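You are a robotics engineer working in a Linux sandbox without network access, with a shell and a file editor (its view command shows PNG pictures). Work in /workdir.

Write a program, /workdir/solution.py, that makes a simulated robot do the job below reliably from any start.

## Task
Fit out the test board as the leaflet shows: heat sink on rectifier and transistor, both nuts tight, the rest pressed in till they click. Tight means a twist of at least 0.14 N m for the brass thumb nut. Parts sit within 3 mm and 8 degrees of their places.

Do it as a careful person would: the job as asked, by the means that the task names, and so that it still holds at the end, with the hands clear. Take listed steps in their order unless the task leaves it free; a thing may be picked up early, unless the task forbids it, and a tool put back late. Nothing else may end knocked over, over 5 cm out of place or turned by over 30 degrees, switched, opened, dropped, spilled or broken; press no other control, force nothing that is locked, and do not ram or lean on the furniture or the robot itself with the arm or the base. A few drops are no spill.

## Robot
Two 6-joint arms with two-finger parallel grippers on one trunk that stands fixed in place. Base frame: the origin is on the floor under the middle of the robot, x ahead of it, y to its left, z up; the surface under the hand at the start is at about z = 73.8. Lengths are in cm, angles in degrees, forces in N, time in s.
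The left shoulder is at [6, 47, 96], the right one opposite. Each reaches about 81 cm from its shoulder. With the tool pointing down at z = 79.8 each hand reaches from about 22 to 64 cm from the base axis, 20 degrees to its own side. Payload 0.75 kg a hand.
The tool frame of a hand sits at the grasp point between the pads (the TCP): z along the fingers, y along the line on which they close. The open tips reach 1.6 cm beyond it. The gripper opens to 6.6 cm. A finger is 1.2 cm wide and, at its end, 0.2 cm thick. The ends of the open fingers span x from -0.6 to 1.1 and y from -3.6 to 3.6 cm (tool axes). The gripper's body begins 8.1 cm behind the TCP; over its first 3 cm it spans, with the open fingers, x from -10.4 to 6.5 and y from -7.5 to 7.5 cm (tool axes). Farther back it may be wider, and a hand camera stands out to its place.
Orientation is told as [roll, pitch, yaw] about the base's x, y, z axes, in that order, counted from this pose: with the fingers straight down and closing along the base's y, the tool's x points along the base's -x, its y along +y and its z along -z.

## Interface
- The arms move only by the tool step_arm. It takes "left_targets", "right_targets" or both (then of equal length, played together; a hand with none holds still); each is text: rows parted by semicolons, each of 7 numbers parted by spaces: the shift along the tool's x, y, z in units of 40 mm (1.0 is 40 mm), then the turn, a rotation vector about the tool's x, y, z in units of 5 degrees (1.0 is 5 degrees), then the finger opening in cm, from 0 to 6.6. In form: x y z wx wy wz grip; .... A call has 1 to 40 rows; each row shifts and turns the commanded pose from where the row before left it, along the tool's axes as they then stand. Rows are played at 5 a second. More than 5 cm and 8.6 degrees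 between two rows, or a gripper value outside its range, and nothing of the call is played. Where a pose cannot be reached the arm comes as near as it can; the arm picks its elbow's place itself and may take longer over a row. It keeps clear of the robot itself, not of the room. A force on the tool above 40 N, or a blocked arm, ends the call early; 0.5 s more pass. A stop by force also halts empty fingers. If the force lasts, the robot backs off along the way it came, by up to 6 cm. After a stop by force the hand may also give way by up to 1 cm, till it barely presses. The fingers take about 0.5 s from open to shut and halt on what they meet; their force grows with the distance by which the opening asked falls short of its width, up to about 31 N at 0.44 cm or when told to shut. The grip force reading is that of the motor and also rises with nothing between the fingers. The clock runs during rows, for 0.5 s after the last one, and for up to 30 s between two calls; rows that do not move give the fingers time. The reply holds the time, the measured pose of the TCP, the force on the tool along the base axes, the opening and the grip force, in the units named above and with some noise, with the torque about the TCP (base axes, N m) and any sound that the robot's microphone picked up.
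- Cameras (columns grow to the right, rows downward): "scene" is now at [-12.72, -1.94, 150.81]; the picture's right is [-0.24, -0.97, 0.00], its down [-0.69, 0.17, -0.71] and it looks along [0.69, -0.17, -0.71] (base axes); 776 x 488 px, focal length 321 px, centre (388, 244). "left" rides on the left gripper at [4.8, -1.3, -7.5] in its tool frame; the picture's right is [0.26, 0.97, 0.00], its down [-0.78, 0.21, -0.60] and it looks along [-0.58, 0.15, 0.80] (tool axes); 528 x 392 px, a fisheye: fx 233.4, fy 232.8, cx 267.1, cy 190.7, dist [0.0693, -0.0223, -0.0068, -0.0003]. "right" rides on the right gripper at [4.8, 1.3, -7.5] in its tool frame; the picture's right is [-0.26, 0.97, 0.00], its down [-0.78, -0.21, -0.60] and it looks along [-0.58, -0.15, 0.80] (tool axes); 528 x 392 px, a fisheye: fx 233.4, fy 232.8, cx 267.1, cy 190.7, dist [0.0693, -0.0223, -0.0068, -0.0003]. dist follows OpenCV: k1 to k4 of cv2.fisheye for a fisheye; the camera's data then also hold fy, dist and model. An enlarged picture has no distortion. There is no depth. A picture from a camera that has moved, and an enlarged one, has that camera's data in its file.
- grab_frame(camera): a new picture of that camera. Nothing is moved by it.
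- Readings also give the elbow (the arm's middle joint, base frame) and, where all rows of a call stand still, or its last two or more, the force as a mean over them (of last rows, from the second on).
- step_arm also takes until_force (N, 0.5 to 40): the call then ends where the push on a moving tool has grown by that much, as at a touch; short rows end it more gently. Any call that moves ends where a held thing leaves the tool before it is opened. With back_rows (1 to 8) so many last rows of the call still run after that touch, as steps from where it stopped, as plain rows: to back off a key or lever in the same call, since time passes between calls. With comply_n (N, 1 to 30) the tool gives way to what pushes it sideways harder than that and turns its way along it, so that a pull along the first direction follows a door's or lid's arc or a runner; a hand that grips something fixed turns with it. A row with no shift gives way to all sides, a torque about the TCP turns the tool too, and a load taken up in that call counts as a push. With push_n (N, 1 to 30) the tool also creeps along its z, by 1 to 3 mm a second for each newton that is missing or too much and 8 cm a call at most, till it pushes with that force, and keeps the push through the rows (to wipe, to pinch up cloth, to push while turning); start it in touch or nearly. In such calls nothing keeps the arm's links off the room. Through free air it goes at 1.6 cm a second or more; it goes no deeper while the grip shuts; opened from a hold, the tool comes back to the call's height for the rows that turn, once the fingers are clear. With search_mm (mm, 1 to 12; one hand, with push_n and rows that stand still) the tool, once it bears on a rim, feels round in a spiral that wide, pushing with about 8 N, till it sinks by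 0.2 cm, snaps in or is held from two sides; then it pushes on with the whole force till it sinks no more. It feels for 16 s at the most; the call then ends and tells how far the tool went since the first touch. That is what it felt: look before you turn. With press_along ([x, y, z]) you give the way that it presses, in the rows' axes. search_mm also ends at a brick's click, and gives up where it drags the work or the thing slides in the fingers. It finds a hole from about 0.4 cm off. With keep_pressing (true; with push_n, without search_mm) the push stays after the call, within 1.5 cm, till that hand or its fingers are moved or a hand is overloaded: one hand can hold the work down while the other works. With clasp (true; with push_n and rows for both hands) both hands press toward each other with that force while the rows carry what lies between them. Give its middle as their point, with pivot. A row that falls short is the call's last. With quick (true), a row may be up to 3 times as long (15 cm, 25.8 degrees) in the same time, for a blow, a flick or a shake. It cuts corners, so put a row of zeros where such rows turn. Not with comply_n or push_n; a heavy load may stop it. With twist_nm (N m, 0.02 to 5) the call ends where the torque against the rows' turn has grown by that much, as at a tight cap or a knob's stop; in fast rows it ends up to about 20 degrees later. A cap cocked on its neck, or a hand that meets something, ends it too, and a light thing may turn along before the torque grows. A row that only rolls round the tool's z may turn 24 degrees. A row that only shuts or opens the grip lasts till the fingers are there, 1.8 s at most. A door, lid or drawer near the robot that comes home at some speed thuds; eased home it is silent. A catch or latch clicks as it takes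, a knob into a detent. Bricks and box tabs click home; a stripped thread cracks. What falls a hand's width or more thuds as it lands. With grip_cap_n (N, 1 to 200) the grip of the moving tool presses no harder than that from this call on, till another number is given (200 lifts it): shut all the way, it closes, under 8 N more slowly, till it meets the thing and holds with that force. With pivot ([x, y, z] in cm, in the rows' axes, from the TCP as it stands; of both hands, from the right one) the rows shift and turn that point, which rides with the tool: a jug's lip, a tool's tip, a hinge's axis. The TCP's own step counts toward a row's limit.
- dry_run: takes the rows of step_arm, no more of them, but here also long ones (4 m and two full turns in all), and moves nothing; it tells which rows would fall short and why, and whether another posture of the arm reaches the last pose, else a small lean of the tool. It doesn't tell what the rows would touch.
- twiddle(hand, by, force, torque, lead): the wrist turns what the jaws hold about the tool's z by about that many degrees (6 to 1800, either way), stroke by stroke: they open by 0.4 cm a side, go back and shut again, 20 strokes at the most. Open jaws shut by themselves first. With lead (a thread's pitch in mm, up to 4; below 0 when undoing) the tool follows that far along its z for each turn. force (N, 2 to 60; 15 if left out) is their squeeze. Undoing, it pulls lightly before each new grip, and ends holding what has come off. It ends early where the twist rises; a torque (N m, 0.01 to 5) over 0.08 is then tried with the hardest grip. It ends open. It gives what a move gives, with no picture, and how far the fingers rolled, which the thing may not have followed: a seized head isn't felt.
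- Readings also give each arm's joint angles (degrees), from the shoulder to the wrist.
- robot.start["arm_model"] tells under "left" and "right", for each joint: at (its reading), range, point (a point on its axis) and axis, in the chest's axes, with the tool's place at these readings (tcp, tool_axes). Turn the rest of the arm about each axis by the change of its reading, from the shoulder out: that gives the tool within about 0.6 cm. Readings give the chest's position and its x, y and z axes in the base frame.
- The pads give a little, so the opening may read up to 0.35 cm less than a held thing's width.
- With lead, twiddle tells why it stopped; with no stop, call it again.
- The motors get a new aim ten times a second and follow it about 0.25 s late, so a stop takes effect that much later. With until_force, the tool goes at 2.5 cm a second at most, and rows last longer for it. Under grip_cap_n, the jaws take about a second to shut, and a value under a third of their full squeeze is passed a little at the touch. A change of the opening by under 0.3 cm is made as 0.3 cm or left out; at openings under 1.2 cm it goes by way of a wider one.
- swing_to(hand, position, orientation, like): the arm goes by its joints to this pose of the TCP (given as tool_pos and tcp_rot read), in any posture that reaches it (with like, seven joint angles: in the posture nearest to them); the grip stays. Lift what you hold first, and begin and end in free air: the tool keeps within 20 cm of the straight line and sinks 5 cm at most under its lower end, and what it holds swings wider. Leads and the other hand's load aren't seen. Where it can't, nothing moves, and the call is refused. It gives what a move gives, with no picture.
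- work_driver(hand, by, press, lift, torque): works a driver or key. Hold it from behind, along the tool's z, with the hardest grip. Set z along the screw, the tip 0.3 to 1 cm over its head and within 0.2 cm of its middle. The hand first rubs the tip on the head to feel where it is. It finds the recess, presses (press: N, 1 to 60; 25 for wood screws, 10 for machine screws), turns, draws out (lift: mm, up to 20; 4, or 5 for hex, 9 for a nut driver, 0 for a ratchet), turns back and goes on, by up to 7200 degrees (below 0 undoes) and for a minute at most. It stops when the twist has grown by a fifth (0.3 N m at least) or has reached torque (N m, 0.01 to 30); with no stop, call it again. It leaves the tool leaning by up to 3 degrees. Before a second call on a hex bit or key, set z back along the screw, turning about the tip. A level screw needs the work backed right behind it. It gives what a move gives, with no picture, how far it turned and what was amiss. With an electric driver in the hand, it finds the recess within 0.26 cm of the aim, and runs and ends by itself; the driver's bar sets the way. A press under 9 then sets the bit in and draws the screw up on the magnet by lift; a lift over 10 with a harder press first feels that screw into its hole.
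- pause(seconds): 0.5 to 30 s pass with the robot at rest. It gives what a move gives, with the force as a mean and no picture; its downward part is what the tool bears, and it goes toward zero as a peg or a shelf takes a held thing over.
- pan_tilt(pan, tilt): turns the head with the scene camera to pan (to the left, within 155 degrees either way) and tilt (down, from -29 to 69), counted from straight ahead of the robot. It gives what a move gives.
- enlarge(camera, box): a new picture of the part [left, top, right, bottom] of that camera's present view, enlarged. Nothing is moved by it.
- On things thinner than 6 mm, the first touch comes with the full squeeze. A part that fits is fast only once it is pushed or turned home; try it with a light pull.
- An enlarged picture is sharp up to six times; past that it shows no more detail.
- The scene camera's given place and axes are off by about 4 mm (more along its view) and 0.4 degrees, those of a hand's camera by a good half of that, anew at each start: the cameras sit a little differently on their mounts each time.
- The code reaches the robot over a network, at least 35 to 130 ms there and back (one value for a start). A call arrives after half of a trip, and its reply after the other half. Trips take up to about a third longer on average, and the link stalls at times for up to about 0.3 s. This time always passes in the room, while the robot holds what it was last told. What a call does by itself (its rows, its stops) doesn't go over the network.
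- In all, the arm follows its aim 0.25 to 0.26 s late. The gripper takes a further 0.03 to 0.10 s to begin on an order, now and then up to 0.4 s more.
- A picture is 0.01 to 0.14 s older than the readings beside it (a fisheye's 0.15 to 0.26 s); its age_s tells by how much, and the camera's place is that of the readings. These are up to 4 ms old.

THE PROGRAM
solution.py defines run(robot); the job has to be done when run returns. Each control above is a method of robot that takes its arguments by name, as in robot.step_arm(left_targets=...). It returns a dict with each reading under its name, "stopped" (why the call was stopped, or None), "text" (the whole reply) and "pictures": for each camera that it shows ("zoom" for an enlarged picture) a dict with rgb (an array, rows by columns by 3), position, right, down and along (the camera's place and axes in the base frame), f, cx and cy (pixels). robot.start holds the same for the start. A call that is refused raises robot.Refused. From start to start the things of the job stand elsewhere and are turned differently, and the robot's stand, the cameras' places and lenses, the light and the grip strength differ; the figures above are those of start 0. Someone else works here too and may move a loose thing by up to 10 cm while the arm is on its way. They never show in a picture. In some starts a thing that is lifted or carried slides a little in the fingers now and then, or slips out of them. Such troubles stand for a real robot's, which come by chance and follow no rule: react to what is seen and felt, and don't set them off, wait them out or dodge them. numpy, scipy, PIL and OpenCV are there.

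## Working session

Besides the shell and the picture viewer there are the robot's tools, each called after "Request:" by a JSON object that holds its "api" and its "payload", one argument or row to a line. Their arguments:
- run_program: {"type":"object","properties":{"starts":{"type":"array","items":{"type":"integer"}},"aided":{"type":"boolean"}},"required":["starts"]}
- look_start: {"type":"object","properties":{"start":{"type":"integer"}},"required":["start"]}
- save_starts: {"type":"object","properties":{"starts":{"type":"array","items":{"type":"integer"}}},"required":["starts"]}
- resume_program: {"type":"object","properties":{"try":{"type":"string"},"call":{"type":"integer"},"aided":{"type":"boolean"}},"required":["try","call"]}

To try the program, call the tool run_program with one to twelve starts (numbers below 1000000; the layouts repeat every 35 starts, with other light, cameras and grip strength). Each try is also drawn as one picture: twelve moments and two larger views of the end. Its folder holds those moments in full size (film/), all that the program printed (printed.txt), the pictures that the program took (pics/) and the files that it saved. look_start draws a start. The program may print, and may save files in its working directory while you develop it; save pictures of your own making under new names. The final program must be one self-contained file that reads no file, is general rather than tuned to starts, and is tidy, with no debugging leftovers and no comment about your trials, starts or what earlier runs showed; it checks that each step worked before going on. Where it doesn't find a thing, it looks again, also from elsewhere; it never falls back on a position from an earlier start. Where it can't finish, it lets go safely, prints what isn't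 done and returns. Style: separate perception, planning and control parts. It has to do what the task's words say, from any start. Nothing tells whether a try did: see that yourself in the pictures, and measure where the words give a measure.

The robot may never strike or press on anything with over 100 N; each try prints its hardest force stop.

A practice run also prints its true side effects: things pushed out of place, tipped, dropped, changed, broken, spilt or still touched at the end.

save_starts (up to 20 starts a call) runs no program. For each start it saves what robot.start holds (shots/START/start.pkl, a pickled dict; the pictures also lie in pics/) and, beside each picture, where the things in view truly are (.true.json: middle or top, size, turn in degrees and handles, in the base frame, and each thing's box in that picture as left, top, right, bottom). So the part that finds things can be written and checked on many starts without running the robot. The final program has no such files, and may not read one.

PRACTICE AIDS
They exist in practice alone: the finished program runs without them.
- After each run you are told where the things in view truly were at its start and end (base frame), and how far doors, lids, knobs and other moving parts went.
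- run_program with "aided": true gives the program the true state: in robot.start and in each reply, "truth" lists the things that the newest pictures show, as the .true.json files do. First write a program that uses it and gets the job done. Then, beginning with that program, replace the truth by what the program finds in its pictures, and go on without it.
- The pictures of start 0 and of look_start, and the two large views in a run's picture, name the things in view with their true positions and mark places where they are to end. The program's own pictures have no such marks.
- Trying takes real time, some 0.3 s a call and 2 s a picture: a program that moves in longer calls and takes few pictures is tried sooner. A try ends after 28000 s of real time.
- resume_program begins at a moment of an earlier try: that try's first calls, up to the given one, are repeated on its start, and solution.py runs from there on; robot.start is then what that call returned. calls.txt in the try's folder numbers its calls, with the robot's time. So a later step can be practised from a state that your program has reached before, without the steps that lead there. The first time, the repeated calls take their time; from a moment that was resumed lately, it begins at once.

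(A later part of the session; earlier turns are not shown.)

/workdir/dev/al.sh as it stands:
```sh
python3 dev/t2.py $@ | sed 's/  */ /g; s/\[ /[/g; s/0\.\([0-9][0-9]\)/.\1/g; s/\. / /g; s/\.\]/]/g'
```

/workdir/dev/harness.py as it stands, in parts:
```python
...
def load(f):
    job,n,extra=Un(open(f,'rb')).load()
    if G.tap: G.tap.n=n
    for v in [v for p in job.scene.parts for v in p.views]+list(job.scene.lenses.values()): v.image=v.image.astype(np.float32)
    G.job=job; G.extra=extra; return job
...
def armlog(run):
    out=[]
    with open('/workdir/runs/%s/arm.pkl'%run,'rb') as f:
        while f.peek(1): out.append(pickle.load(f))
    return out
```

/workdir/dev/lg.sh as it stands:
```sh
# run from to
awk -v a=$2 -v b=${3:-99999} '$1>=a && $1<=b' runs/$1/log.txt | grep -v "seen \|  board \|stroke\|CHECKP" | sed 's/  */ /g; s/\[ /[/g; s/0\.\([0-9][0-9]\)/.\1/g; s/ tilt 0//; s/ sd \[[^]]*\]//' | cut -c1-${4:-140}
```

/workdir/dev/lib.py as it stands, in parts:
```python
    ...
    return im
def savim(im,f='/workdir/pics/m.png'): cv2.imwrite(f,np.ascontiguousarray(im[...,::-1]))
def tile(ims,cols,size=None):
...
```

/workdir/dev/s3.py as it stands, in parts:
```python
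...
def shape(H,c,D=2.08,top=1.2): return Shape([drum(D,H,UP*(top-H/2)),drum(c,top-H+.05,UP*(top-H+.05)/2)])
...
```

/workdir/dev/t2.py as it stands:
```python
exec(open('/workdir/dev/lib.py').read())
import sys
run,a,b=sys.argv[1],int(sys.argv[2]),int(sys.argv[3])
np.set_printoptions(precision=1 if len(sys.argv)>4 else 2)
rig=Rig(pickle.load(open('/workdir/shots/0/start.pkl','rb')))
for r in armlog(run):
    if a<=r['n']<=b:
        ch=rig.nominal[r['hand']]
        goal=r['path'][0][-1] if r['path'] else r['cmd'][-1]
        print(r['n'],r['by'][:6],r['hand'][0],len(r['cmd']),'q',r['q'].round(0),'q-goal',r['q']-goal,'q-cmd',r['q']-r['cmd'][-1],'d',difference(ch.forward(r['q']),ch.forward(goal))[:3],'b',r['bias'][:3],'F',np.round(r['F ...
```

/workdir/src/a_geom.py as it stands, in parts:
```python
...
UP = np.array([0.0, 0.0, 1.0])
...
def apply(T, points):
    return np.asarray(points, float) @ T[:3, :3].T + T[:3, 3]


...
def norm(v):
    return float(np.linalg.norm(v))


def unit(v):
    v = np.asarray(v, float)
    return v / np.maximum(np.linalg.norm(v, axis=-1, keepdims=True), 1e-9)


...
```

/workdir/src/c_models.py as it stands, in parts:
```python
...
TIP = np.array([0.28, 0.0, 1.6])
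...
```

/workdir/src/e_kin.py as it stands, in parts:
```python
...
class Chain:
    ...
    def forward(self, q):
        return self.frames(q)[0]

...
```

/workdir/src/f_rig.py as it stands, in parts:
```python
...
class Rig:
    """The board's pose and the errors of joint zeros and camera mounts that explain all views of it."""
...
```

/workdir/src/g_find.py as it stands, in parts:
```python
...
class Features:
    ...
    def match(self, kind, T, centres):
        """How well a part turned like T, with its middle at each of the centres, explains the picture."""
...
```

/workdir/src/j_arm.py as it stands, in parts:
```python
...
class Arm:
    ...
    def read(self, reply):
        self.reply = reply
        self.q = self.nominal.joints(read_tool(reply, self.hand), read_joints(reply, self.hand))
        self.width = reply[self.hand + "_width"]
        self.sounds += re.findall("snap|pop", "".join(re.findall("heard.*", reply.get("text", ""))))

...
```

```bash
cd /workdir && bash dev/al.sh 040_start1 359 400 | sed 's/q-goal \[[^]]*\] //; s/\.00//g' | grep -v set_fi | cut -c1-150; python3 - <<'EOF'
exec(open('/workdir/dev/lib.py').read())
for r in armlog('040_start1'):
    if r['n'] in (364,369,370): print(r['n'],r['q0'].round(1)); print(r['cmd'][:,1:3].round(1).tolist(), r['path'][0][:,1].round(1))
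EOF
```

```text
360 follow r 29 q [31 67 38 4 51 -67] q-cmd [-.12 1.70 .22 -.53 .34 .28] d [.01 -.03 .01] b [-.09 .08 .04] F [-9 -5 ]
362 stroke r 27 q [49 67 37 -4 51 69] q-cmd [-.36 .57 1.28 .24 -.53 -.35] d [-.12 -.62 -1.53] b [-.09 .09 .04] F [-6 -9 2]
364 follow r 29 q [31 67 37 4 52 -67] q-cmd [-.19 1.65 -.77 -.72 1 .42] d [.19 .05 .63] b [-.09 .09 .04] F [-1 -6 2]
365 follow r 5 q [31 67 38 4 51 -68] q-cmd [-.15 1.67 .49 -.47 .20 .04] d [-.04 -.10 -.21] b [-.12 .08 -.06] F [4 3 -1]
367 stroke r 27 q [49 68 37 -4 52 68] q-cmd [-.35 1 .50 .88 .13 -1.05] d [-.19 -.62 -1.69] b [-.11 .09 -.02] F [-7 -9 1]
369 follow r 29 q [31 67 37 4 52 -67] q-cmd [-.23 1.92 -.97 -.85 1.08 .75] d [.18 -.01 .35] b [-.11 .09 -.02] F [-4 -2 ]
370 follow r 5 q [31 67 37 39 51 -67] q-cmd [-.22 2.07 -.55 -1.12 .69 .88] d [.13 -.15 -.17] b [-.14 .10 -.08] F [-7 -4 ]
371 follow r 6 q [31 67 38 4 51 -68] q-cmd [-.22 2.11 .40 -.28 .22 -.12] d [-.12 -.14 -.64] b [-.16 .12 -.05] F [2 2 -1]
372 follow r 7 q [31 68 37 4 51 -67] q-cmd [-.22 2.57 -.68 -.75 .78 .42] d [- -.08 -.50] b [-.14 .14 .04] F [1 5 -2]
374 stroke r 27 q [49 67 38 -4 51 69] q-cmd [-.42 .95 1.59 .44 -.85 -.59] d [-.23 -.72 -2.20] b [-.14 .15 .13] F [-4 -7 ]
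376 follow r 29 q [31 67 37 4 52 -67] q-cmd [-.23 1.80 -.35 -.76 .88 .52] d [.05 -.03 .26] b [-.14 .15 .13] F [-8 -5 ]
377 follow r 5 q [31 68 36 4 52 -67] q-cmd [-.24 2.75 -2.10 -1.06 1.47 .87] d [.22 .09 .15] b [-.15 .16 .08] F [2 2 -]
378 follow r 5 q [31 68 37 4 51 -67] q-cmd [-.24 2.89 -1.51 -1.05 .99 .62] d [.12 -.04 -.38] b [-.18 .14 .06] F [1 6 -3]
379 follow r 6 q [31 67 38 4 51 -68] q-cmd [-.23 2.44 -.22 -.62 .69 .14] d [-.16 -.12 -.55] b [-.20 .15 .12] F [12 7 -5]
381 stroke r 27 q [49 68 37 -39 52 69] q-cmd [-.45 1.48 .48 1.06 .05 -.92] d [-.22 -.76 -2.27] b [-.17 .17 .21] F [-7 -1 ]
383 follow r 29 q [31 67 38 4 51 -68] q-cmd [-.35 1.66 .42 -.39 .21 -] d [.09 -.17 .12] b [-.17 .17 .21] F [6 3 -2]
385 stroke r 27 q [49 67 37 -4 52 69] q-cmd [-.54 .70 .97 .68 -.16 -.78] d [-.04 -.79 -1.59] b [-.19 .19 .19] F [-9 -1 3]
387 follow r 29 q [31 67 38 4 51 -68] q-cmd [-.42 1.88 -.08 -.63 .60 .39] d [.12 -.19 .11] b [-.19 .19 .19] F [-7 -4 ]
388 follow r 5 q [31 68 36 4 52 -67] q-cmd [-.25 2.61 -1.80 -1.01 1.52 .78] d [.09 .11 .21] b [-.21 .22 .17] F [-4 -2 ]
390 stroke r 27 q [49 67 37 -4 51 69] q-cmd [-.66 .75 .82 .23 -.50 -.60] d [.20 -.80 -1.44] b [-.22 .21 .13] F [-5 -8 1]
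392 follow r 29 q [31 66 38 4 51 -68] q-cmd [-.26 1.47 -.16 -.79 .76 .44] d [.05  .56] b [-.22 .21 .13] F [-1 -6 2]
393 follow r 5 q [31 68 35 39 52 -67] q-cmd [-.28 2.68 -2.61 -1.59 2.09 1.44] d [.19 .08 .40] b [-.23 .20 .05] F [-8 -5 1]
394 follow r 5 q [31 68 37 4 51 -67] q-cmd [-.28 2.75 -1.25 -1.24 1.28 .83] d [-.06 -.11 -.52] b [-.25 .19 -.02] F [-4 -2 -1]
395 follow r 6 q [31 67 39 41 51 -68] q-cmd [-.28 2.01 .62 -.19 .46 -.24] d [-.29 -.12 -.54] b [-.24 .20 .07] F [12 6 -3]
397 stroke r 27 q [49 68 37 -4 52 69] q-cmd [-.40 1.35 .57 .99 .29 -1.04] d [-.27 -.80 -2.19] b [-.19 .22 .15] F [-8 -1 -]
399 follow r 29 q [31 66 38 4 51 -67] q-cmd [-.36 1.44 -.11 -.94 .68 .60] d [.18 -.10 .56] b [-.19 .22 .15] F [-11 -7 1]
400 follow r 5 q [31 67 37 4 51 -68] q-cmd [-.31 2.10 -.74 -.82 1.09 .23] d [.02 - .07] b [-.22 .24 .06] F [-2 - -]
364 [ 49.20  67.10  37.40 -40.00  51.30  68.80]
[[63.3, 39.9], [61.9, 42.8], [60.4, 45.6], [59.0, 48.5], [57.6, 51.4], [56.2, 54.3], [54.9, 57.0], [54.0, 58.9], [53.4, 60.0], [53.1, 60.8], [52.9, 61.2], [52.7, 61.5], [52.7, 61.6], [54.3, 60.7], [54.4, 60.5], [54.6, 60.1], [54.9, 59.4], [55.4, 58.3], [56.2, 56.6], [57.5, 54.0], [58.9, 51.1], [60.3, 48.2], [61.7, 45.4], [63.1, 42.5], [64.5, 39.7], [66.1, 37.1], [66.1, 37.1], [66.1, 37.1], [65.3, 37.5]] [65.70 64.30 62.90 61.40 60.00 58.60 57.20 56.30 55.80 55.40 55.20 55.10 55.00 55.10 55.20 55.40 55.70 56.20 57.10 58.40 59.80 61.20 62.60 64.10 65.50 67.10]
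369 [ 49.30  67.70  36.50 -39.50  51.90  68.20]
[[63.3, 39.8], [61.9, 42.7], [60.5, 45.6], [59.1, 48.5], [57.7, 51.4], [56.3, 54.3], [55.0, 57.0], [54.1, 58.9], [53.5, 60.0], [53.1, 60.8], [52.9, 61.2], [52.8, 61.5], [52.8, 61.6], [54.3, 60.7], [54.4, 60.5], [54.6, 60.1], [55.0, 59.4], [55.5, 58.3], [56.3, 56.7], [57.6, 54.0], [59.0, 51.1], [60.4, 48.3], [61.8, 45.4], [63.2, 42.6], [64.6, 39.7], [66.1, 37.1], [66.1, 37.1], [66.1, 37.1], [65.4, 37.5]] [65.70 64.30 62.90 61.40 60.00 58.60 57.30 56.40 55.80 55.40 55.20 55.10 55.00 55.10 55.20 55.40 55.70 56.30 57.10 58.40 59.80 61.20 62.70 64.10 65.50 67.10]
370 [ 31.20  67.30  36.50  39.60  51.80 -67.10]
[[64.1, 38.1], [66.1, 37.3], [66.1, 37.3], [66.1, 37.3], [65.3, 37.7]] [66.70 67.10]
```

```bash
cd /workdir && cat > dev/ns.py <<'EOF'
import sys,re,numpy as np
for run in sys.argv[1:]:
    out=run+': '; M=[]
    def flush():
        global M,out
        if M:
            m=np.array(M); out+='(%d strokes miss rms %s max %s wmin %.2f) '%(len(m),np.sqrt((m[:,:3]**2).mean(0)).round(2),np.abs(m[:,:3]).max(0).round(2),m[:,3].min()); M=[]
    for l in open('runs/%s/log.txt'%run):
        m=re.match(r'(\d+) stroke miss \[(.*?)\] end \[(.*?)\] w (\S+)',l)
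        if m: M.append(list(map(float,m[2].split()))+[float(m[4])]); continue
        t=l.split()
        if len(t)<2: continue
        if t[1]=='flutes': out+='f%s '%t[3]
        elif t[1]=='ratchet': flush(); out+='\n  %s %s %.0f l%s '%(t[0],t[2],float(t[3]),t[5])
        elif t[1:3]==['nut','height']: flush(); out+='h%s/%s '%(t[3][:4],t[4][:4])
        elif t[1]=='MISHAP' and 'tighten_nuts' in l: flush(); out+='MISHAP@%s '%t[0]
    flush(); print(re.sub(r'0\.(\d)',r'.\1',out))
EOF
python3 dev/ns.py 040_start{0,3,5,7,10}; bash dev/al.sh 040_start3 318 327 | sed 's/q-goal \[[^]]*\] //; s/\.00//g' | cut -c1-150
```

```text
040_start0: h.56/.53 h.54/.53 
  208 left 115 l24 (18 strokes miss rms [.1  .08 .14] max [.16 .15 .21] wmin 1.92) h.08/.07 
  295 right 48 l51 (42 strokes miss rms [.09 .08 .1 ] max [.25 .2  .2 ] wmin 1.92) h.09/.08 
  478 right 48 l51 f1.6 f9.3 f6.7 f-8.5 f1.3 f-7.7 f-4.5 f-6.4 f-4.1 f-4.6 f-.7 f-.8 f.1 (13 strokes miss rms [.1  .08 .07] max [.19 .18 .13] wmin 1.92) 
  553 left 115 l24 f-1.2 f-1.2 f-1.3 f-1.3 f.4 f-.2 (6 strokes miss rms [.11 .13 .09] max [.17 .2  .18] wmin 1.44) 
  593 right 48 l51 f-2.6 f-.3 (2 strokes miss rms [.06 .2  .18] max [.08 .27 .25] wmin 1.94) 
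040_start3: h.54/.53 h.56/.53 
  162 left 172 l6 (12 strokes miss rms [.05 .06 .29] max [.1  .11 .78] wmin 1.96) h.11/.07 
  236 left 76 l24 (15 strokes miss rms [.07 .08 .19] max [.14 .15 .5 ] wmin 1.95) MISHAP@326 
  334 left 76 l24 (12 strokes miss rms [.07 .09 .21] max [.15 .15 .52] wmin 1.95) h.07/.08 
  405 left 76 l24 f1.1 f-9.5 f9.6 f9.6 f8.7 f-5.0 f-1.6 f-4.3 f-4.2 f-1.0 f-1.4 f-.8 (12 strokes miss rms [.08 .06 .21] max [.14 .14 .36] wmin 1.95) 
  492 left 172 l6 f-1.5 f-7.6 f-8.8 f-7.5 f-.8 f-.4 f-.9 (7 strokes miss rms [.13 .1  .13] max [.22 .16 .22] wmin 1.96) 
  536 left 76 l24 f.3 f-.3 (2 strokes miss rms [.05 .12 .08] max [.05 .16 .08] wmin 1.95) 
040_start5: h.54/.53 h.55/.53 
  154 left 340 l0 (6 strokes miss rms [.1  .07 .11] max [.2  .11 .16] wmin 1.93) h.12/.08 
  200 right 141 l27 (15 strokes miss rms [.09 .07 .24] max [.15 .21 .75] wmin 1.92) h.08/.08 
  277 right 141 l27 f-1.4 f7.7 f-6.8 f9.9 f1.6 f2.1 f-.5 f-2.3 (8 strokes miss rms [.09 .06 .06] max [.18 .12 .15] wmin 1.93) 
  322 left 340 l0 f9.4 f-4.7 f-9.1 f-1.7 f-3.9 f.8 f-1.4 f-.6 (8 strokes miss rms [.12 .07 .1 ] max [.24 .17 .17] wmin 1.93) 
  371 right 141 l27 f.9 f-1.3 (2 strokes miss rms [.11 .09 .09] max [.16 .12 .09] wmin 1.96) 
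040_start7: h.52/.53 h.55/.53 
  153 left 340 l0 (6 strokes miss rms [.09 .11 .1 ] max [.16 .22 .18] wmin 1.95) h.07/.08 
  196 left 340 l0 (6 strokes miss rms [.12 .1  .17] max [.17 .15 .38] wmin 1.95) h.10/.08 
  245 left 340 l0 f-9.6 f3.3 f8.8 f9.3 f11.1 f-4.6 f-9.8 f1.0 f-.7 f.8 (10 strokes miss rms [.07 .06 .13] max [.16 .12 .21] wmin 1.95) 
  303 left 340 l0 f1.9 f-6.3 f-1.9 f-7.1 f-1.2 f1.1 f-2.0 (7 strokes miss rms [.08 .07 .11] max [.13 .12 .21] wmin 1.95) 
  343 left 340 l0 f2.0 f-.0 (2 strokes miss rms [.1  .09 .14] max [.11 .11 .19] wmin 1.98) 
040_start10: h.57/.53 h.53/.53 
  150 left 143 l21 (14 strokes miss rms [.07 .08 .2 ] max [.11 .21 .5 ] wmin 1.94) h.07/.08 
  225 right 340 l0 (6 strokes miss rms [.05 .05 .16] max [.09 .1  .21] wmin 1.94) h.07/.08 
  270 right 340 l0 f9.5 f-1.1 f-11.1 f-1.4 f1.1 f-8.2 f-4.6 f-2.4 f-1.7 f-1.7 (10 strokes miss rms [.12 .08 .16] max [.21 .13 .28] wmin 1.94) 
  336 left 143 l21 f-1.0 f-6.0 f7.3 f.5 f.2 f-.8 (6 strokes miss rms [.06 .09 .11] max [.13 .14 .22] wmin 1.94) 
  372 right 340 l0 f-1.8 f-1.1 (2 strokes miss rms [.09 .07 .25] max [.13 .09 .34] wmin 1.93) 
318 set_fi l 3 q [4 66 32 -13 64 48] q-cmd [.08 1.89 -.71 -.27 .95 -.24] d [-.62 -.18 -.79] b [-.22 .03 -.31] F [1 -8 1]
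319 stroke l 17 q [3 66 32 22 64 -48] q-cmd [.22 .60 .58 -.91 .13 .96] d [-.40 .23 -1.17] b [-.22 .03 -.31] F [-12 6 -1]
320 set_fi l 3 q [3 66 32 22 65 -48] q-cmd [.21 .75 .06 -.85 .48 .72] d [-.37 .18 -1.05] b [-.22 .03 -.31] F [-12 8 2]
321 follow l 19 q [4 66 31 -13 65 49] q-cmd [.16 2.02 -1.78 -.14 1.74 -.05] d [-.03 -.15 .46] b [-.22 .03 -.31] F [2 -2 ]
322 follow l 5 q [4 67 32 -13 64 49] q-cmd [.14 2.02 -.46 -.20 1.02 .03] d [-.24 .07 -.35] b [-.21 .06 -.38] F [- 1 -2]
323 follow l 6 q [4 67 31 -13 65 49] q-cmd [.06 1.95 -1.38 -.27 1.39 -.10] d [.09 -.01 .33] b [-.17 .04 -.32] F [7 -6 -1]
324 follow l 5 q [4 66 31 -13 65 49] q-cmd [.06 1.88 -1.89 -.28 2.09 .23] d [.08 .02 .60] b [-.19 .05 -.37] F [-5 4 1]
325 set_fi l 3 q [4 66 31 -14 65 49] q-cmd [.16 1.71 -1.97 -.35 1.99 .11] d [-.44 -.31 .04] b [-.20 .04 -.47] F [-1 1 ]
326 set_fi l 3 q [4 66 32 -13 65 49] q-cmd [.38 1.71 -1.15 -.27 1.33 .10] d [-.52 .03 -1.37] b [-.20 .04 -.47] F [1 -1 -]
327 follow l 29 q [6 -23 114 4 88 9] q-cmd [1.11 -.24 -.26 -.41 .60 1.49] d [-.06 -.31 .67] b [-  -] F [ - 2]
```

```bash
cd /workdir && cat > dev/t6.py <<'EOF'
exec(open('/workdir/dev/lib.py').read())
import sys
rig=Rig(pickle.load(open('/workdir/shots/0/start.pkl','rb'))); A=[]
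for run in sys.argv[1:]:
    for r in armlog(run):
        if r['by']!='follow' or not r['path']: continue
        ch=rig.nominal[r['hand']]; goal=r['path'][0][-1]; T=ch.forward(goal)
        if T[2,3]>84 or norm(T[:3,3]-ch.forward(r['q0'])[:3,3])>5: continue
        d=apply(ch.forward(r['q']),TIP)-apply(T,TIP); rad=unit((T[:3,3]-ch.shoulder)*(1,1,0))
        A.append([goal[2],goal[1],d@rad,d@np.cross(UP,rad),d[2]])
A=np.array(A); print(ch.crank)
for a,b in [(15,25),(25,30),(30,35),(35,40),(40,45),(45,50),(50,60),(60,70),(70,90),(90,150)]:
    m=(A[:,0]>=a)&(A[:,0]<b)
    if m.any(): print(a,b,m.sum(),'sh %.0f'%A[m,1].mean(),A[m,2:].mean(0),A[m,2:].std(0))
EOF
python3 dev/t6.py 040_start{0,1,3,5,7,10}
```

```text
11.220738993867869
15 25 30 sh 70 [ 0.03  0.02 -0.07] [0.16 0.05 0.51]
25 30 56 sh 68 [-0.06  0.04  0.05] [0.11 0.05 0.29]
30 35 136 sh 67 [0.01 0.00 0.07] [0.13 0.09 0.38]
35 40 124 sh 64 [ 0.02 -0.04 -0.05] [0.12 0.08 0.33]
40 45 129 sh 63 [ 0.04 -0.01 -0.00] [0.11 0.08 0.19]
45 50 99 sh 61 [-0.01  0.02 -0.04] [0.12 0.09 0.22]
50 60 134 sh 56 [-0.00 -0.00  0.00] [0.15 0.14 0.21]
60 70 92 sh 51 [ 0.01 -0.01  0.01] [0.14 0.10 0.18]
70 90 166 sh 45 [ 0.00 -0.01  0.02] [0.15 0.10 0.17]
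90 150 166 sh 33 [-0.00 -0.01  0.04] [0.27 0.11 0.34]
```

```bash
cd /workdir && bash dev/lg.sh 040_start5 646 700 150 | grep -v flat; bash dev/al.sh 040_start5 652 657 | sed 's/q-goal \[[^]]*\] //; s/\.00//g' | cut -c1-150; ls runs/040_start5/ov | tail -8
```

```text
647 examine buzzer merit .53 sup .73 sure 0.2 [-.02 .17 -.02] 
649 examine buzzer merit .61 sup .82 sure 0.7 [.07 -.26 -.06] 
649 plan buzzer right final cost 2.8 w 1.5 lean 55 35 room 6 15
652 examine buzzer merit .35 sup .62 sure 1.0 [.48 -.17 .07] 
654 arrive [-.02 -.01 .04] [.08 -.09 -.10]
655 <step_arm> heard: thud
655 width 0.0 1.5
656 <step_arm> heard: thud
656 MISHAP the fingers closed to 0.0 cm on the buzzer ['advance', 'bring', 'pick']
665 survey: missing []
667 examine buzzer merit .16 sup .43 sure 1.0 [-.44 1.61 -.01] 
675 survey: missing []
677 examine buzzer merit .06 sup .19 sure 0.0 [-.59 -1.40 .00] 
685 survey: missing []
687 examine buzzer merit .32 sup .69 sure 0.0 [1.42 -1.73 .02] 
690 examine buzzer merit .21 sup .56 sure 1.0 [-.60 1.78 .03] 
690 plan buzzer left final cost 2.0 w 1.5 lean 10 10 room 14 11
692 examine buzzer merit .50 sup .87 sure 1.0 [.77 -.04 .18] 
692 plan buzzer left final cost 1.7 w 1.5 lean 12 10 room 12 11
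694 examine buzzer merit .34 sup .77 sure 1.0 [.05 .85 .14] 
694 plan buzzer left final cost 1.7 w 1.5 lean 14 15 room 25 12
696 examine buzzer merit .49 sup .83 sure 0.0 [-.03 .73 -.37] 
698 examine buzzer merit .16 sup .53 sure 0.0 [1.61 -1.10 .00] 
653 follow r 9 q [2 53 85 2 96 -169] q-cmd [-.10 1.63 -.26 -.29 -.27 -.14] d [.20 -.08 -.11] b [.08 .03 .13] F [4 1 -2]
654 follow r 4 q [2 52 85 21 96 -169] q-cmd [-.10 1.37 .17 -.19 -.34 -.23] d [-.02 -.02 .04] b [-.02 .07 .18] F [5 1 -3]
655 set_fi r 3 q [2 52 85 2 96 -169] q-cmd [-.10 1.38 .14 -.28 -.23 -.22] d [-.50 -.16 -.89] b [-.01 .07 .16] F [  -]
656 set_fi r 3 q [2 52 85 2 96 -169] q-cmd [-.10 1.34 .16 -.27 -.23 -.25] d [-.50 -.16 -.86] b [-.01 .07 .16] F [-2 - -]
0667_85.jpg
0677_86.jpg
0687_87.jpg
0690_88.jpg
0692_89.jpg
0694_90.jpg
0696_91.jpg
0698_92.jpg
```

```bash
cd /workdir && cat > dev/ovs.py <<'EOF'
import sys,glob,cv2,numpy as np
run,a,b=sys.argv[1],int(sys.argv[2]),int(sys.argv[3]); S=int(sys.argv[4]) if len(sys.argv)>4 else 330
fs=[f for f in sorted(glob.glob('/workdir/runs/%s/ov/*.jpg'%run)) if a<=int(f.split('/')[-1][:4])<=b]
ims=[]
for f in fs:
    m=cv2.imread(f); k=S/max(m.shape[:2]); m=cv2.resize(m,None,fx=k,fy=k,interpolation=cv2.INTER_AREA); W=np.zeros((S,S,3),np.uint8); W[:m.shape[0],:m.shape[1]]=m
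    cv2.putText(W,f.split('/')[-1][:-4],(3,14),0,.5,(0,255,255),2); ims.append(W)
c=min(len(ims),1400//S)
while len(ims)%c: ims.append(ims[0]*0)
cv2.imwrite('/workdir/pics/m.png',np.vstack([np.hstack(ims[i:i+c]) for i in range(0,len(ims),c)]))
EOF
python3 dev/ovs.py 040_start5 647 692; grep "flat" runs/040_start5/log.txt | tail -9 | cut -c1-120
```

```text
627   flat 0.97 tilt 0.5 False true [ 0.60  7.20 -2.21] yaw 78 tilt 90
647   flat 0.70 tilt 0.3 False true [ -1.10 -32.90  -1.91] yaw -15 tilt 14
649   flat 0.84 tilt 0.7 False true [ -1.10 -32.90  -1.91] yaw -15 tilt 14
652   flat 0.61 tilt 1.6 False true [ -1.10 -32.90  -1.91] yaw -15 tilt 14
687   flat 0.68 tilt 0.8 False true [-40.10 -38.40 -75.51] yaw -3 tilt 90
690   flat 0.53 tilt 0.5 False true [-40.10 -38.40 -75.51] yaw -3 tilt 90
692   flat 0.64 tilt 16.2 True true [-40.10 -38.40 -75.51] yaw -3 tilt 90
694   flat 0.53 tilt 28.6 True true [-40.10 -38.40 -75.51] yaw -3 tilt 90
696   flat 0.80 tilt 2.0 False true [-40.10 -38.40 -75.51] yaw -3 tilt 90
```

View /workdir/pics/m.png

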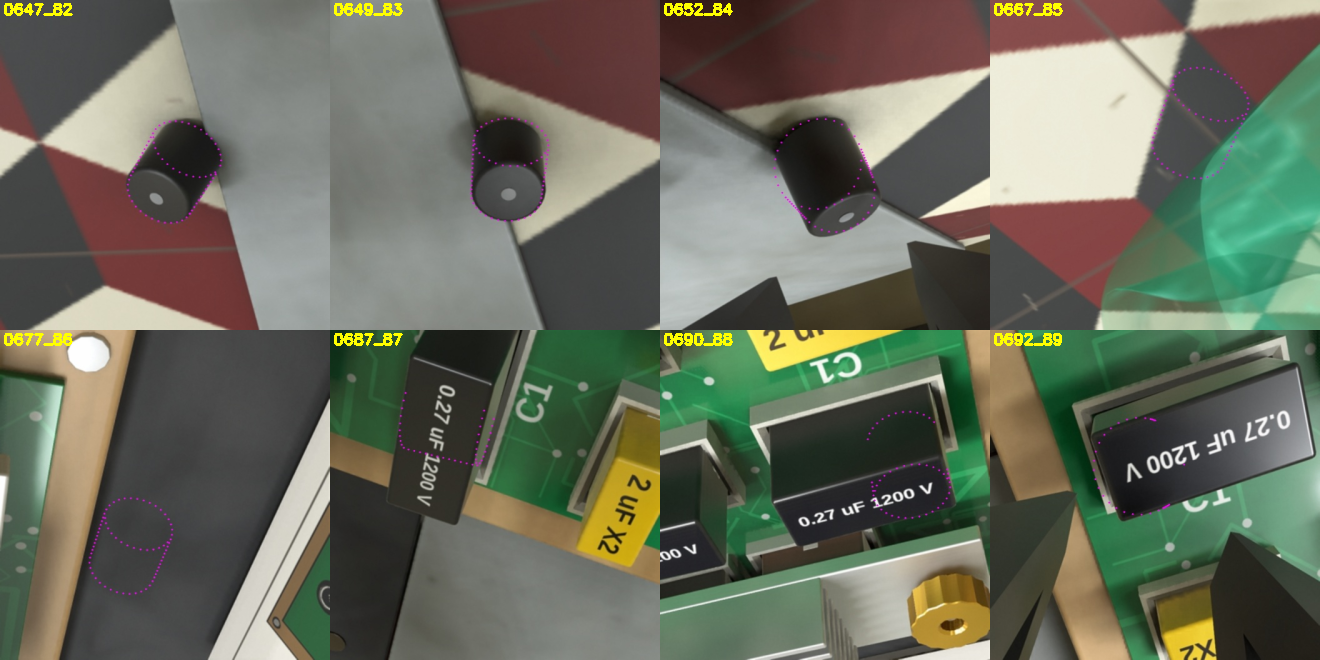

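```bash
cd /workdir && bash dev/lg.sh 040_start10 520 740 130 | grep -v "flat\|examine\|arrive\|width"| sed 's/yaw [-0-9]*//; s/\.00/0/g' | cut -c1-120
```

```text
526 in hand [-.15 .01 -.12 -.01 -.58 -.03] sup .96 len 3.7
528 in hand [.16 .05 .55 -.01 16.35 -.05] sup .92 len 2.2
529 on board purple can [.01 0 -.02 .01 -.11 -.02] sup .92 len 2.2 true [-.30 .10 1.49]  tilt 1
530 rim [-.32 -.31] -> [-.05 .34] z -.62 true [-.50 .30 .69]  tilt 17
531 rim [-.32 -.31] -> [-.23 .04] z -.57 true [-.70 0 .69]  tilt 16
532 rim [-.32 -.31] -> [.12 .07] z -.63 true [-.40 0 .59]  tilt 16
532 MISHAP the purple can meets nothing at its place ['advance', 'bring', 'click', 'feel_way_in', 'touch_rim']
534 in hand [0 .02 .04 -.04 .37 -.09] sup .97 len 2.2
537 in hand [.06 .09 .03 0 1.24 0] sup .84 len 2.5
538 put down [-.02 .07 -.30]
550 survey: missing []
550 plan purple can right final cost 1.5 w 1.2 lean 2 0 room 12 26
557 in hand [-.04 -.04 .01 .01 -.58 -0] sup .93 len 3.6
559 in hand [-.05 -.04 .01 .04 -.50 0] sup .94 len 3.6
560 on board purple can [.02 -.01 -.04 -.07 .06 -0] sup .84 len 5.4 true [0 .20 1.29] 
561 rim [.43 -.12] -> [.05 -.10] z -.10 true [.50 -.20 .59] 
562 peck [0 0] -> [-.15 -.02] drop .17 [-.12 .01 -.25] true [-.10 0 .39] 
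563 on [-.05 -.01] drop .20 true [0 0 .39] 
564 peck [.04 0] -> [.01 -.03] drop .16 [-.18 .07 -.56] true [.10 0 .49] 
565 on [.02 -.03] drop .18 true [.10 0 .49] 
566 peck [.04 .08] -> [-.06 .09] drop .15 [-.09 .32 .17] true [0 .10 .49] 
567 on [-.04 .04] drop .19 true [0 .10 .39] 
568 peck [.12 .04] -> [.29 -.02] drop 0 [-.04 -.12 -.07] true [.40 0 .59] 
569 peck [.08 .08] -> [-.06 .03] drop .16 [-.17 .31 -.26] true [0 .10 .39] 
570 on [-.04 .02] drop .17 true [0 .10 .39] 
571 peck [.12 .04] -> [.23 .11] drop -.01 [.18 .14 -.23] true [.30 .20 .59] 
573 in hand [-.05 -.04 .01 -0 -.53 0] sup .93 len 3.6
574 on board purple can [-.01 .02 .05 -.06 -.26 -0] sup .94 len 5.2 true [.10 0 1.49] 
575 rim [.43 -.13] -> [.14 -.05] z -.02 true [.50 -.20 .59]  tilt 1
576 peck [0 0] -> [-.10 -.12] drop .12 [-.20 .04 -.10] true [-.10 -.10 .49] 
577 on [-.02 -.01] drop .49 true [0 0 .09]  tilt 1
578 <step_arm> heard: snap
578 sink 22.0 [.02 -.03 -.05 -.04 -.06 -.29] ['snap'] true [0 0 -.01] 
588 plan blue can right final cost 2.3 w 1.6 lean 45 45 room 22 14
595 in hand [.03 -.02 0 .03 .70 .12] sup .96 len 5.7
597 in hand [.03 -.02 -0 .02 .50 .07] sup .96 len 5.7
598 on board blue can [-0 -0 .01 .11 -.04 0] sup .96 len 5.8 true [.20 .30 1.34]  tilt 179
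599 rim [-.32 -.31] -> [.17 .36] z -.05 true [-.10 0 .54]  tilt 179
600 peck [0 0] -> [-.06 -.01] drop .50 [.93 .48 -.70] true [0 0 .04]  tilt 178
601 sink 22.0 [-.21 .33 -.34 6.18 4.93 -5.54] [] true [-.10 0 .04]  tilt 180
605 in hand [10 .10 -.36 .03 16.84 .13] sup .84 len 4.6
605 would collide or not reach
607 in hand [-.01 .02 -.01 .05 -.02 .12] sup .83 len 4.4
608 on board blue can [-0 -0 0 .07 .14 -0] sup .83 len 4.4 true [.20 .10 .64]  tilt 172
609 rim [-.32 -.31] -> [.22 .10] z .37 true [0 -.10 .44]  tilt 172
610 peck [0 0] -> [.10 -.10] drop -.11 [.32 -.13 -.60] true [.20 0 .54]  tilt 172
611 peck [-.04 .04] -> [-.15 .08] drop -.13 [.12 -.33 -.08] true [-.10 .20 .54]  tilt 172
612 peck [0 .04] -> [0 .14] drop -.17 [.53 .10 -.69] true [.10 .30 .64]  tilt 171
613 peck [-.04 -.04] -> [-.19 -.06] drop .01 [-.16 -.03 -0] true [-.10 .10 .54]  tilt 172
614 peck [0 -.04] -> [.04 .06] drop -.10 [.40 .12 -.56] true [.10 .20 .64]  tilt 172
615 peck [-.04 -.08] -> [-.19 -.13] drop .08 [-.21 -.14 0] true [-.10 0 .54]  tilt 172
617 in hand [-.01 .03 -0 -.02 -.58 -.03] sup .87 len 4.4
618 on board blue can [-0 -.01 0 -.17 .08 -0] sup .87 len 4.4 true [.20 0 .74]  tilt 172
619 rim [-.32 -.31] -> [.22 .23] z .30 true [0 .10 .54]  tilt 172
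620 peck [0 0] -> [-.08 .08] drop -.08 [.16 -.11 -.28] true [0 .20 .54]  tilt 172
621 peck [.04 -.04] -> [.01 -.18] drop .05 [.18 -.10 -.49] true [.10 0 .44]  tilt 172
622 peck [.04 0] -> [.01 .11] drop -.13 [.12 -.32 -.44] true [.10 .30 .64]  tilt 172
623 peck [.04 -.04] -> [.13 .07] drop -.12 [.37 -.35 -.45] true [.20 .20 .64]  tilt 172
624 peck [-.04 -.08] -> [-.14 -.14] drop .01 [-.11 -.22 -.14] true [-.10 0 .54]  tilt 172
625 peck [.04 -.04] -> [.09 .16] drop -.11 [.44 -.16 -.48] true [.20 .30 .64]  tilt 171
627 in hand [-.01 -.01 .01 .03 -.53 .06] sup .75 len 4.8
628 on board blue can [-.01 .01 -.02 .03 .21 .01] sup .73 len 4.8 true [0 .30 .74]  tilt 172
629 rim [-.32 -.32] -> [.21 .21] z .27 true [0 0 .54]  tilt 171
630 peck [0 0] -> [.03 .11] drop -.10 [.20 -.17 -.38] true [.10 .20 .64]  tilt 171
631 peck [0 -.04] -> [-.01 -.14] drop .11 [.09 -.21 -.59] true [0 -.10 .44]  tilt 171
632 peck [-.04 0] -> [-.18 .05] drop -.01 [.16 -.12 -.03] true [-.10 .10 .54]  tilt 171
633 peck [.04 0] -> [.06 -.07] drop -.01 [.29 -.11 -.47] true [.10 0 .54]  tilt 171
634 peck [.04 .04] -> [-.01 .06] drop -.07 [.31 -.23 -.21] true [.10 .10 .54]  tilt 171
635 peck [.16 .04] -> [.28 .30] drop -.19 [.98 -.39 -.43] true [.30 .40 .64]  tilt 171
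637 in hand [-.02 -.01 -.01 .09 -1.16 .23] sup .82 len 4.6
638 on board blue can [.01 -0 .01 -.06 .20 -.01] sup .81 len 4.6 true [0 .10 1.04]  tilt 171
639 rim [-.32 -.32] -> [.06 .21] z .38 true [-.20 0 .54]  tilt 172
640 peck [0 0] -> [-.03 -.03] drop .02 [.14 .06 -.49] true [.10 .10 .54]  tilt 171
641 peck [.04 .04] -> [-.01 -.13] drop .10 [.11 -.04 -.56] true [.10 0 .44]  tilt 172
642 peck [.04 .08] -> [.01 .16] drop -.07 [.29 -.06 -.30] true [.10 .30 .64]  tilt 171
643 peck [.12 0] -> [.11 -.02] drop -.02 [.36 -.28 -.25] true [.20 .10 .64]  tilt 172
644 peck [-.12 .04] -> [-.19 .25] drop -.04 [.39 -.09 -.41] true [-.10 .40 .64]  tilt 171
645 peck [-.12 0] -> [-.21 -.22] drop .02 [-.32 -.04 -.41] true [-.10 -.10 .54]  tilt 172
645 MISHAP the blue can didn't go into its place ['advance', 'bring', 'click', 'feel_way_in']
647 in hand [.02 -.03 -.01 .01 -.84 .02] sup .85 len 4.8
650 in hand [0 -.02 .01 -.01 -.83 -.02] sup .75 len 4.8
651 put down [.16 .11 .43]
663 survey: missing []
663 plan blue can right final cost 1.5 w 1.6 lean 0 0 room 33 23
671 in hand [-.07 -.04 0 0 -.92 0] sup .97 len 5.5
673 in hand [-.08 -.04 .03 -.03 -.05 0] sup .98 len 5.5
674 on board blue can [-.04 .04 .13 -.11 -.92 -.01] sup .92 len 7.5 true [.30 .30 1.54]  tilt 179
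675 rim [.43 -.12] -> [.07 -.07] z -.04 true [.50 -.20 .64]  tilt 179
676 peck [0 0] -> [.09 .14] drop .03 [.14 -.24 -.07] true [.10 .20 .54]  tilt 179
677 peck [0 -.04] -> [-.04 -.17] drop .09 [0 .03 .26] true [0 -.10 .54]  tilt 179
678 peck [0 0] -> [-.09 -.12] drop .09 [-.13 -.03 -.17] true [-.10 -.10 .54]  tilt 179
679 peck [0 .04] -> [-.07 .05] drop .10 [.07 .04 .24] true [-.10 .10 .54]  tilt 179
680 peck [.08 0] -> [.04 -.16] drop .08 [-0 .01 -.35] true [.10 -.10 .54]  tilt 179
681 peck [.08 0] -> [-.06 -.01] drop .11 [-.11 -.03 .35] true [0 0 .44]  tilt 179
683 in hand [-.08 -.05 .04 .02 .20 -0] sup .98 len 5.5
684 on board blue can [-0 .02 .02 .02 -.09 0] sup .76 len 7.7 true [.10 -.20 1.34]  tilt 179
685 rim [.43 -.12] -> [.12 0] z -.17 true [.60 -.10 .64]  tilt 180
686 peck [0 0] -> [-.04 0] drop .12 [-.11 0 -.09] true [0 .10 .44]  tilt 180
687 peck [.04 0] -> [.07 .10] drop .02 [.24 -.14 .19] true [.10 .10 .54]  tilt 180
688 peck [.04 -.08] -> [.19 -.20] drop -.03 [-.08 -.23 -.19] true [.20 -.20 .64]  tilt 180
689 peck [0 -.08] -> [-.13 .03] drop .07 [.06 -.16 .47] true [-.10 0 .54]  tilt 180
690 peck [.04 -.08] -> [-.08 -.07] drop .23 [-.07 .28 -.08] true [0 0 .34]  tilt 180
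691 on [-.01 -.09] drop .45 true [0 0 .14]  tilt 180
692 sink 22.0 [0 .04 -.03 -.34 .03 .30] [] true [0 0 .04]  tilt 180
696 in hand [-.05 -.04 -.02 .05 -.69 0] sup .97 len 5.5
698 in hand [-.05 -.05 -.02 -.06 -.58 -0] sup .96 len 5.5
699 on board blue can [-.03 .03 .11 -.31 -.42 -0] sup .96 len 7.5 true [.20 .10 1.34]  tilt 179
700 rim [.43 -.12] -> [.10 .09] z .01 true [.50 -.10 .64]  tilt 179
701 peck [0 0] -> [-.10 .02] drop .12 [.18 -.13 -.06] true [-.10 0 .44]  tilt 178
702 on [.01 .05] drop .15 true [0 0 .44]  tilt 179
703 peck [0 -.04] -> [-.11 -.10] drop .05 [.14 -.04 -.16] true [-.10 -.10 .54]  tilt 179
704 peck [.04 -.04] -> [.05 -.07] drop .11 [.14 -.09 .24] true [.10 -.10 .54]  tilt 179
705 peck [-.04 .08] -> [-.10 -.02] drop .11 [-.01 .03 -.16] true [-.10 0 .54]  tilt 179
706 peck [.08 .08] -> [.01 -.08] drop .11 [-.03 .32 .03] true [0 -.10 .54]  tilt 179
707 peck [.08 .12] -> [-.11 .02] drop .12 [-.01 .12 -.23] true [-.10 0 .54]  tilt 179
708 on [.02 .09] drop .14 true [0 .10 .54]  tilt 179
710 in hand [-.07 -.04 .01 -.05 .01 0] sup .98 len 5.5
711 on board blue can [.02 -.02 -.06 .24 .38 -0] sup .85 len 7.7 true [.10 .20 1.44]  tilt 178
712 rim [.43 -.12] -> [-.01 -.23] z -.23 true [.50 -.20 .64]  tilt 180
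713 rim [.43 -.12] -> [-.08 .04] z -.22 true [.40 0 .64]  tilt 180
714 peck [0 0] -> [-.14 -.08] drop .09 [-.08 -.01 -.20] true [-.10 0 .54]  tilt 180
715 peck [.04 0] -> [.15 -.06] drop .02 [.15 .12 .07] true [.20 .10 .64]  tilt 180
716 peck [0 .04] -> [-.09 -.13] drop .32 [-.25 .14 -.29] true [0 0 .34]  tilt 179
717 sink 22.0 [-.01 .03 -.05 .30 -.02 .16] [] true [0 0 .04]  tilt 180
724 in place? blue can 0 [.91 .44 .50 .53 .46] [-.02 -0 -.05 .45 .45 .02] true [0 0 .04]  tilt 180
727 top [.11 .10 .03 .22 -.39 -.23] [] true [0 0 .04]  tilt 180
732 top [.12 .07 .01 .22 -.53 .08] [] true [0 0 .04]  tilt 180
734 MISHAP the blue can didn't click ['advance', 'bring', 'click']
```

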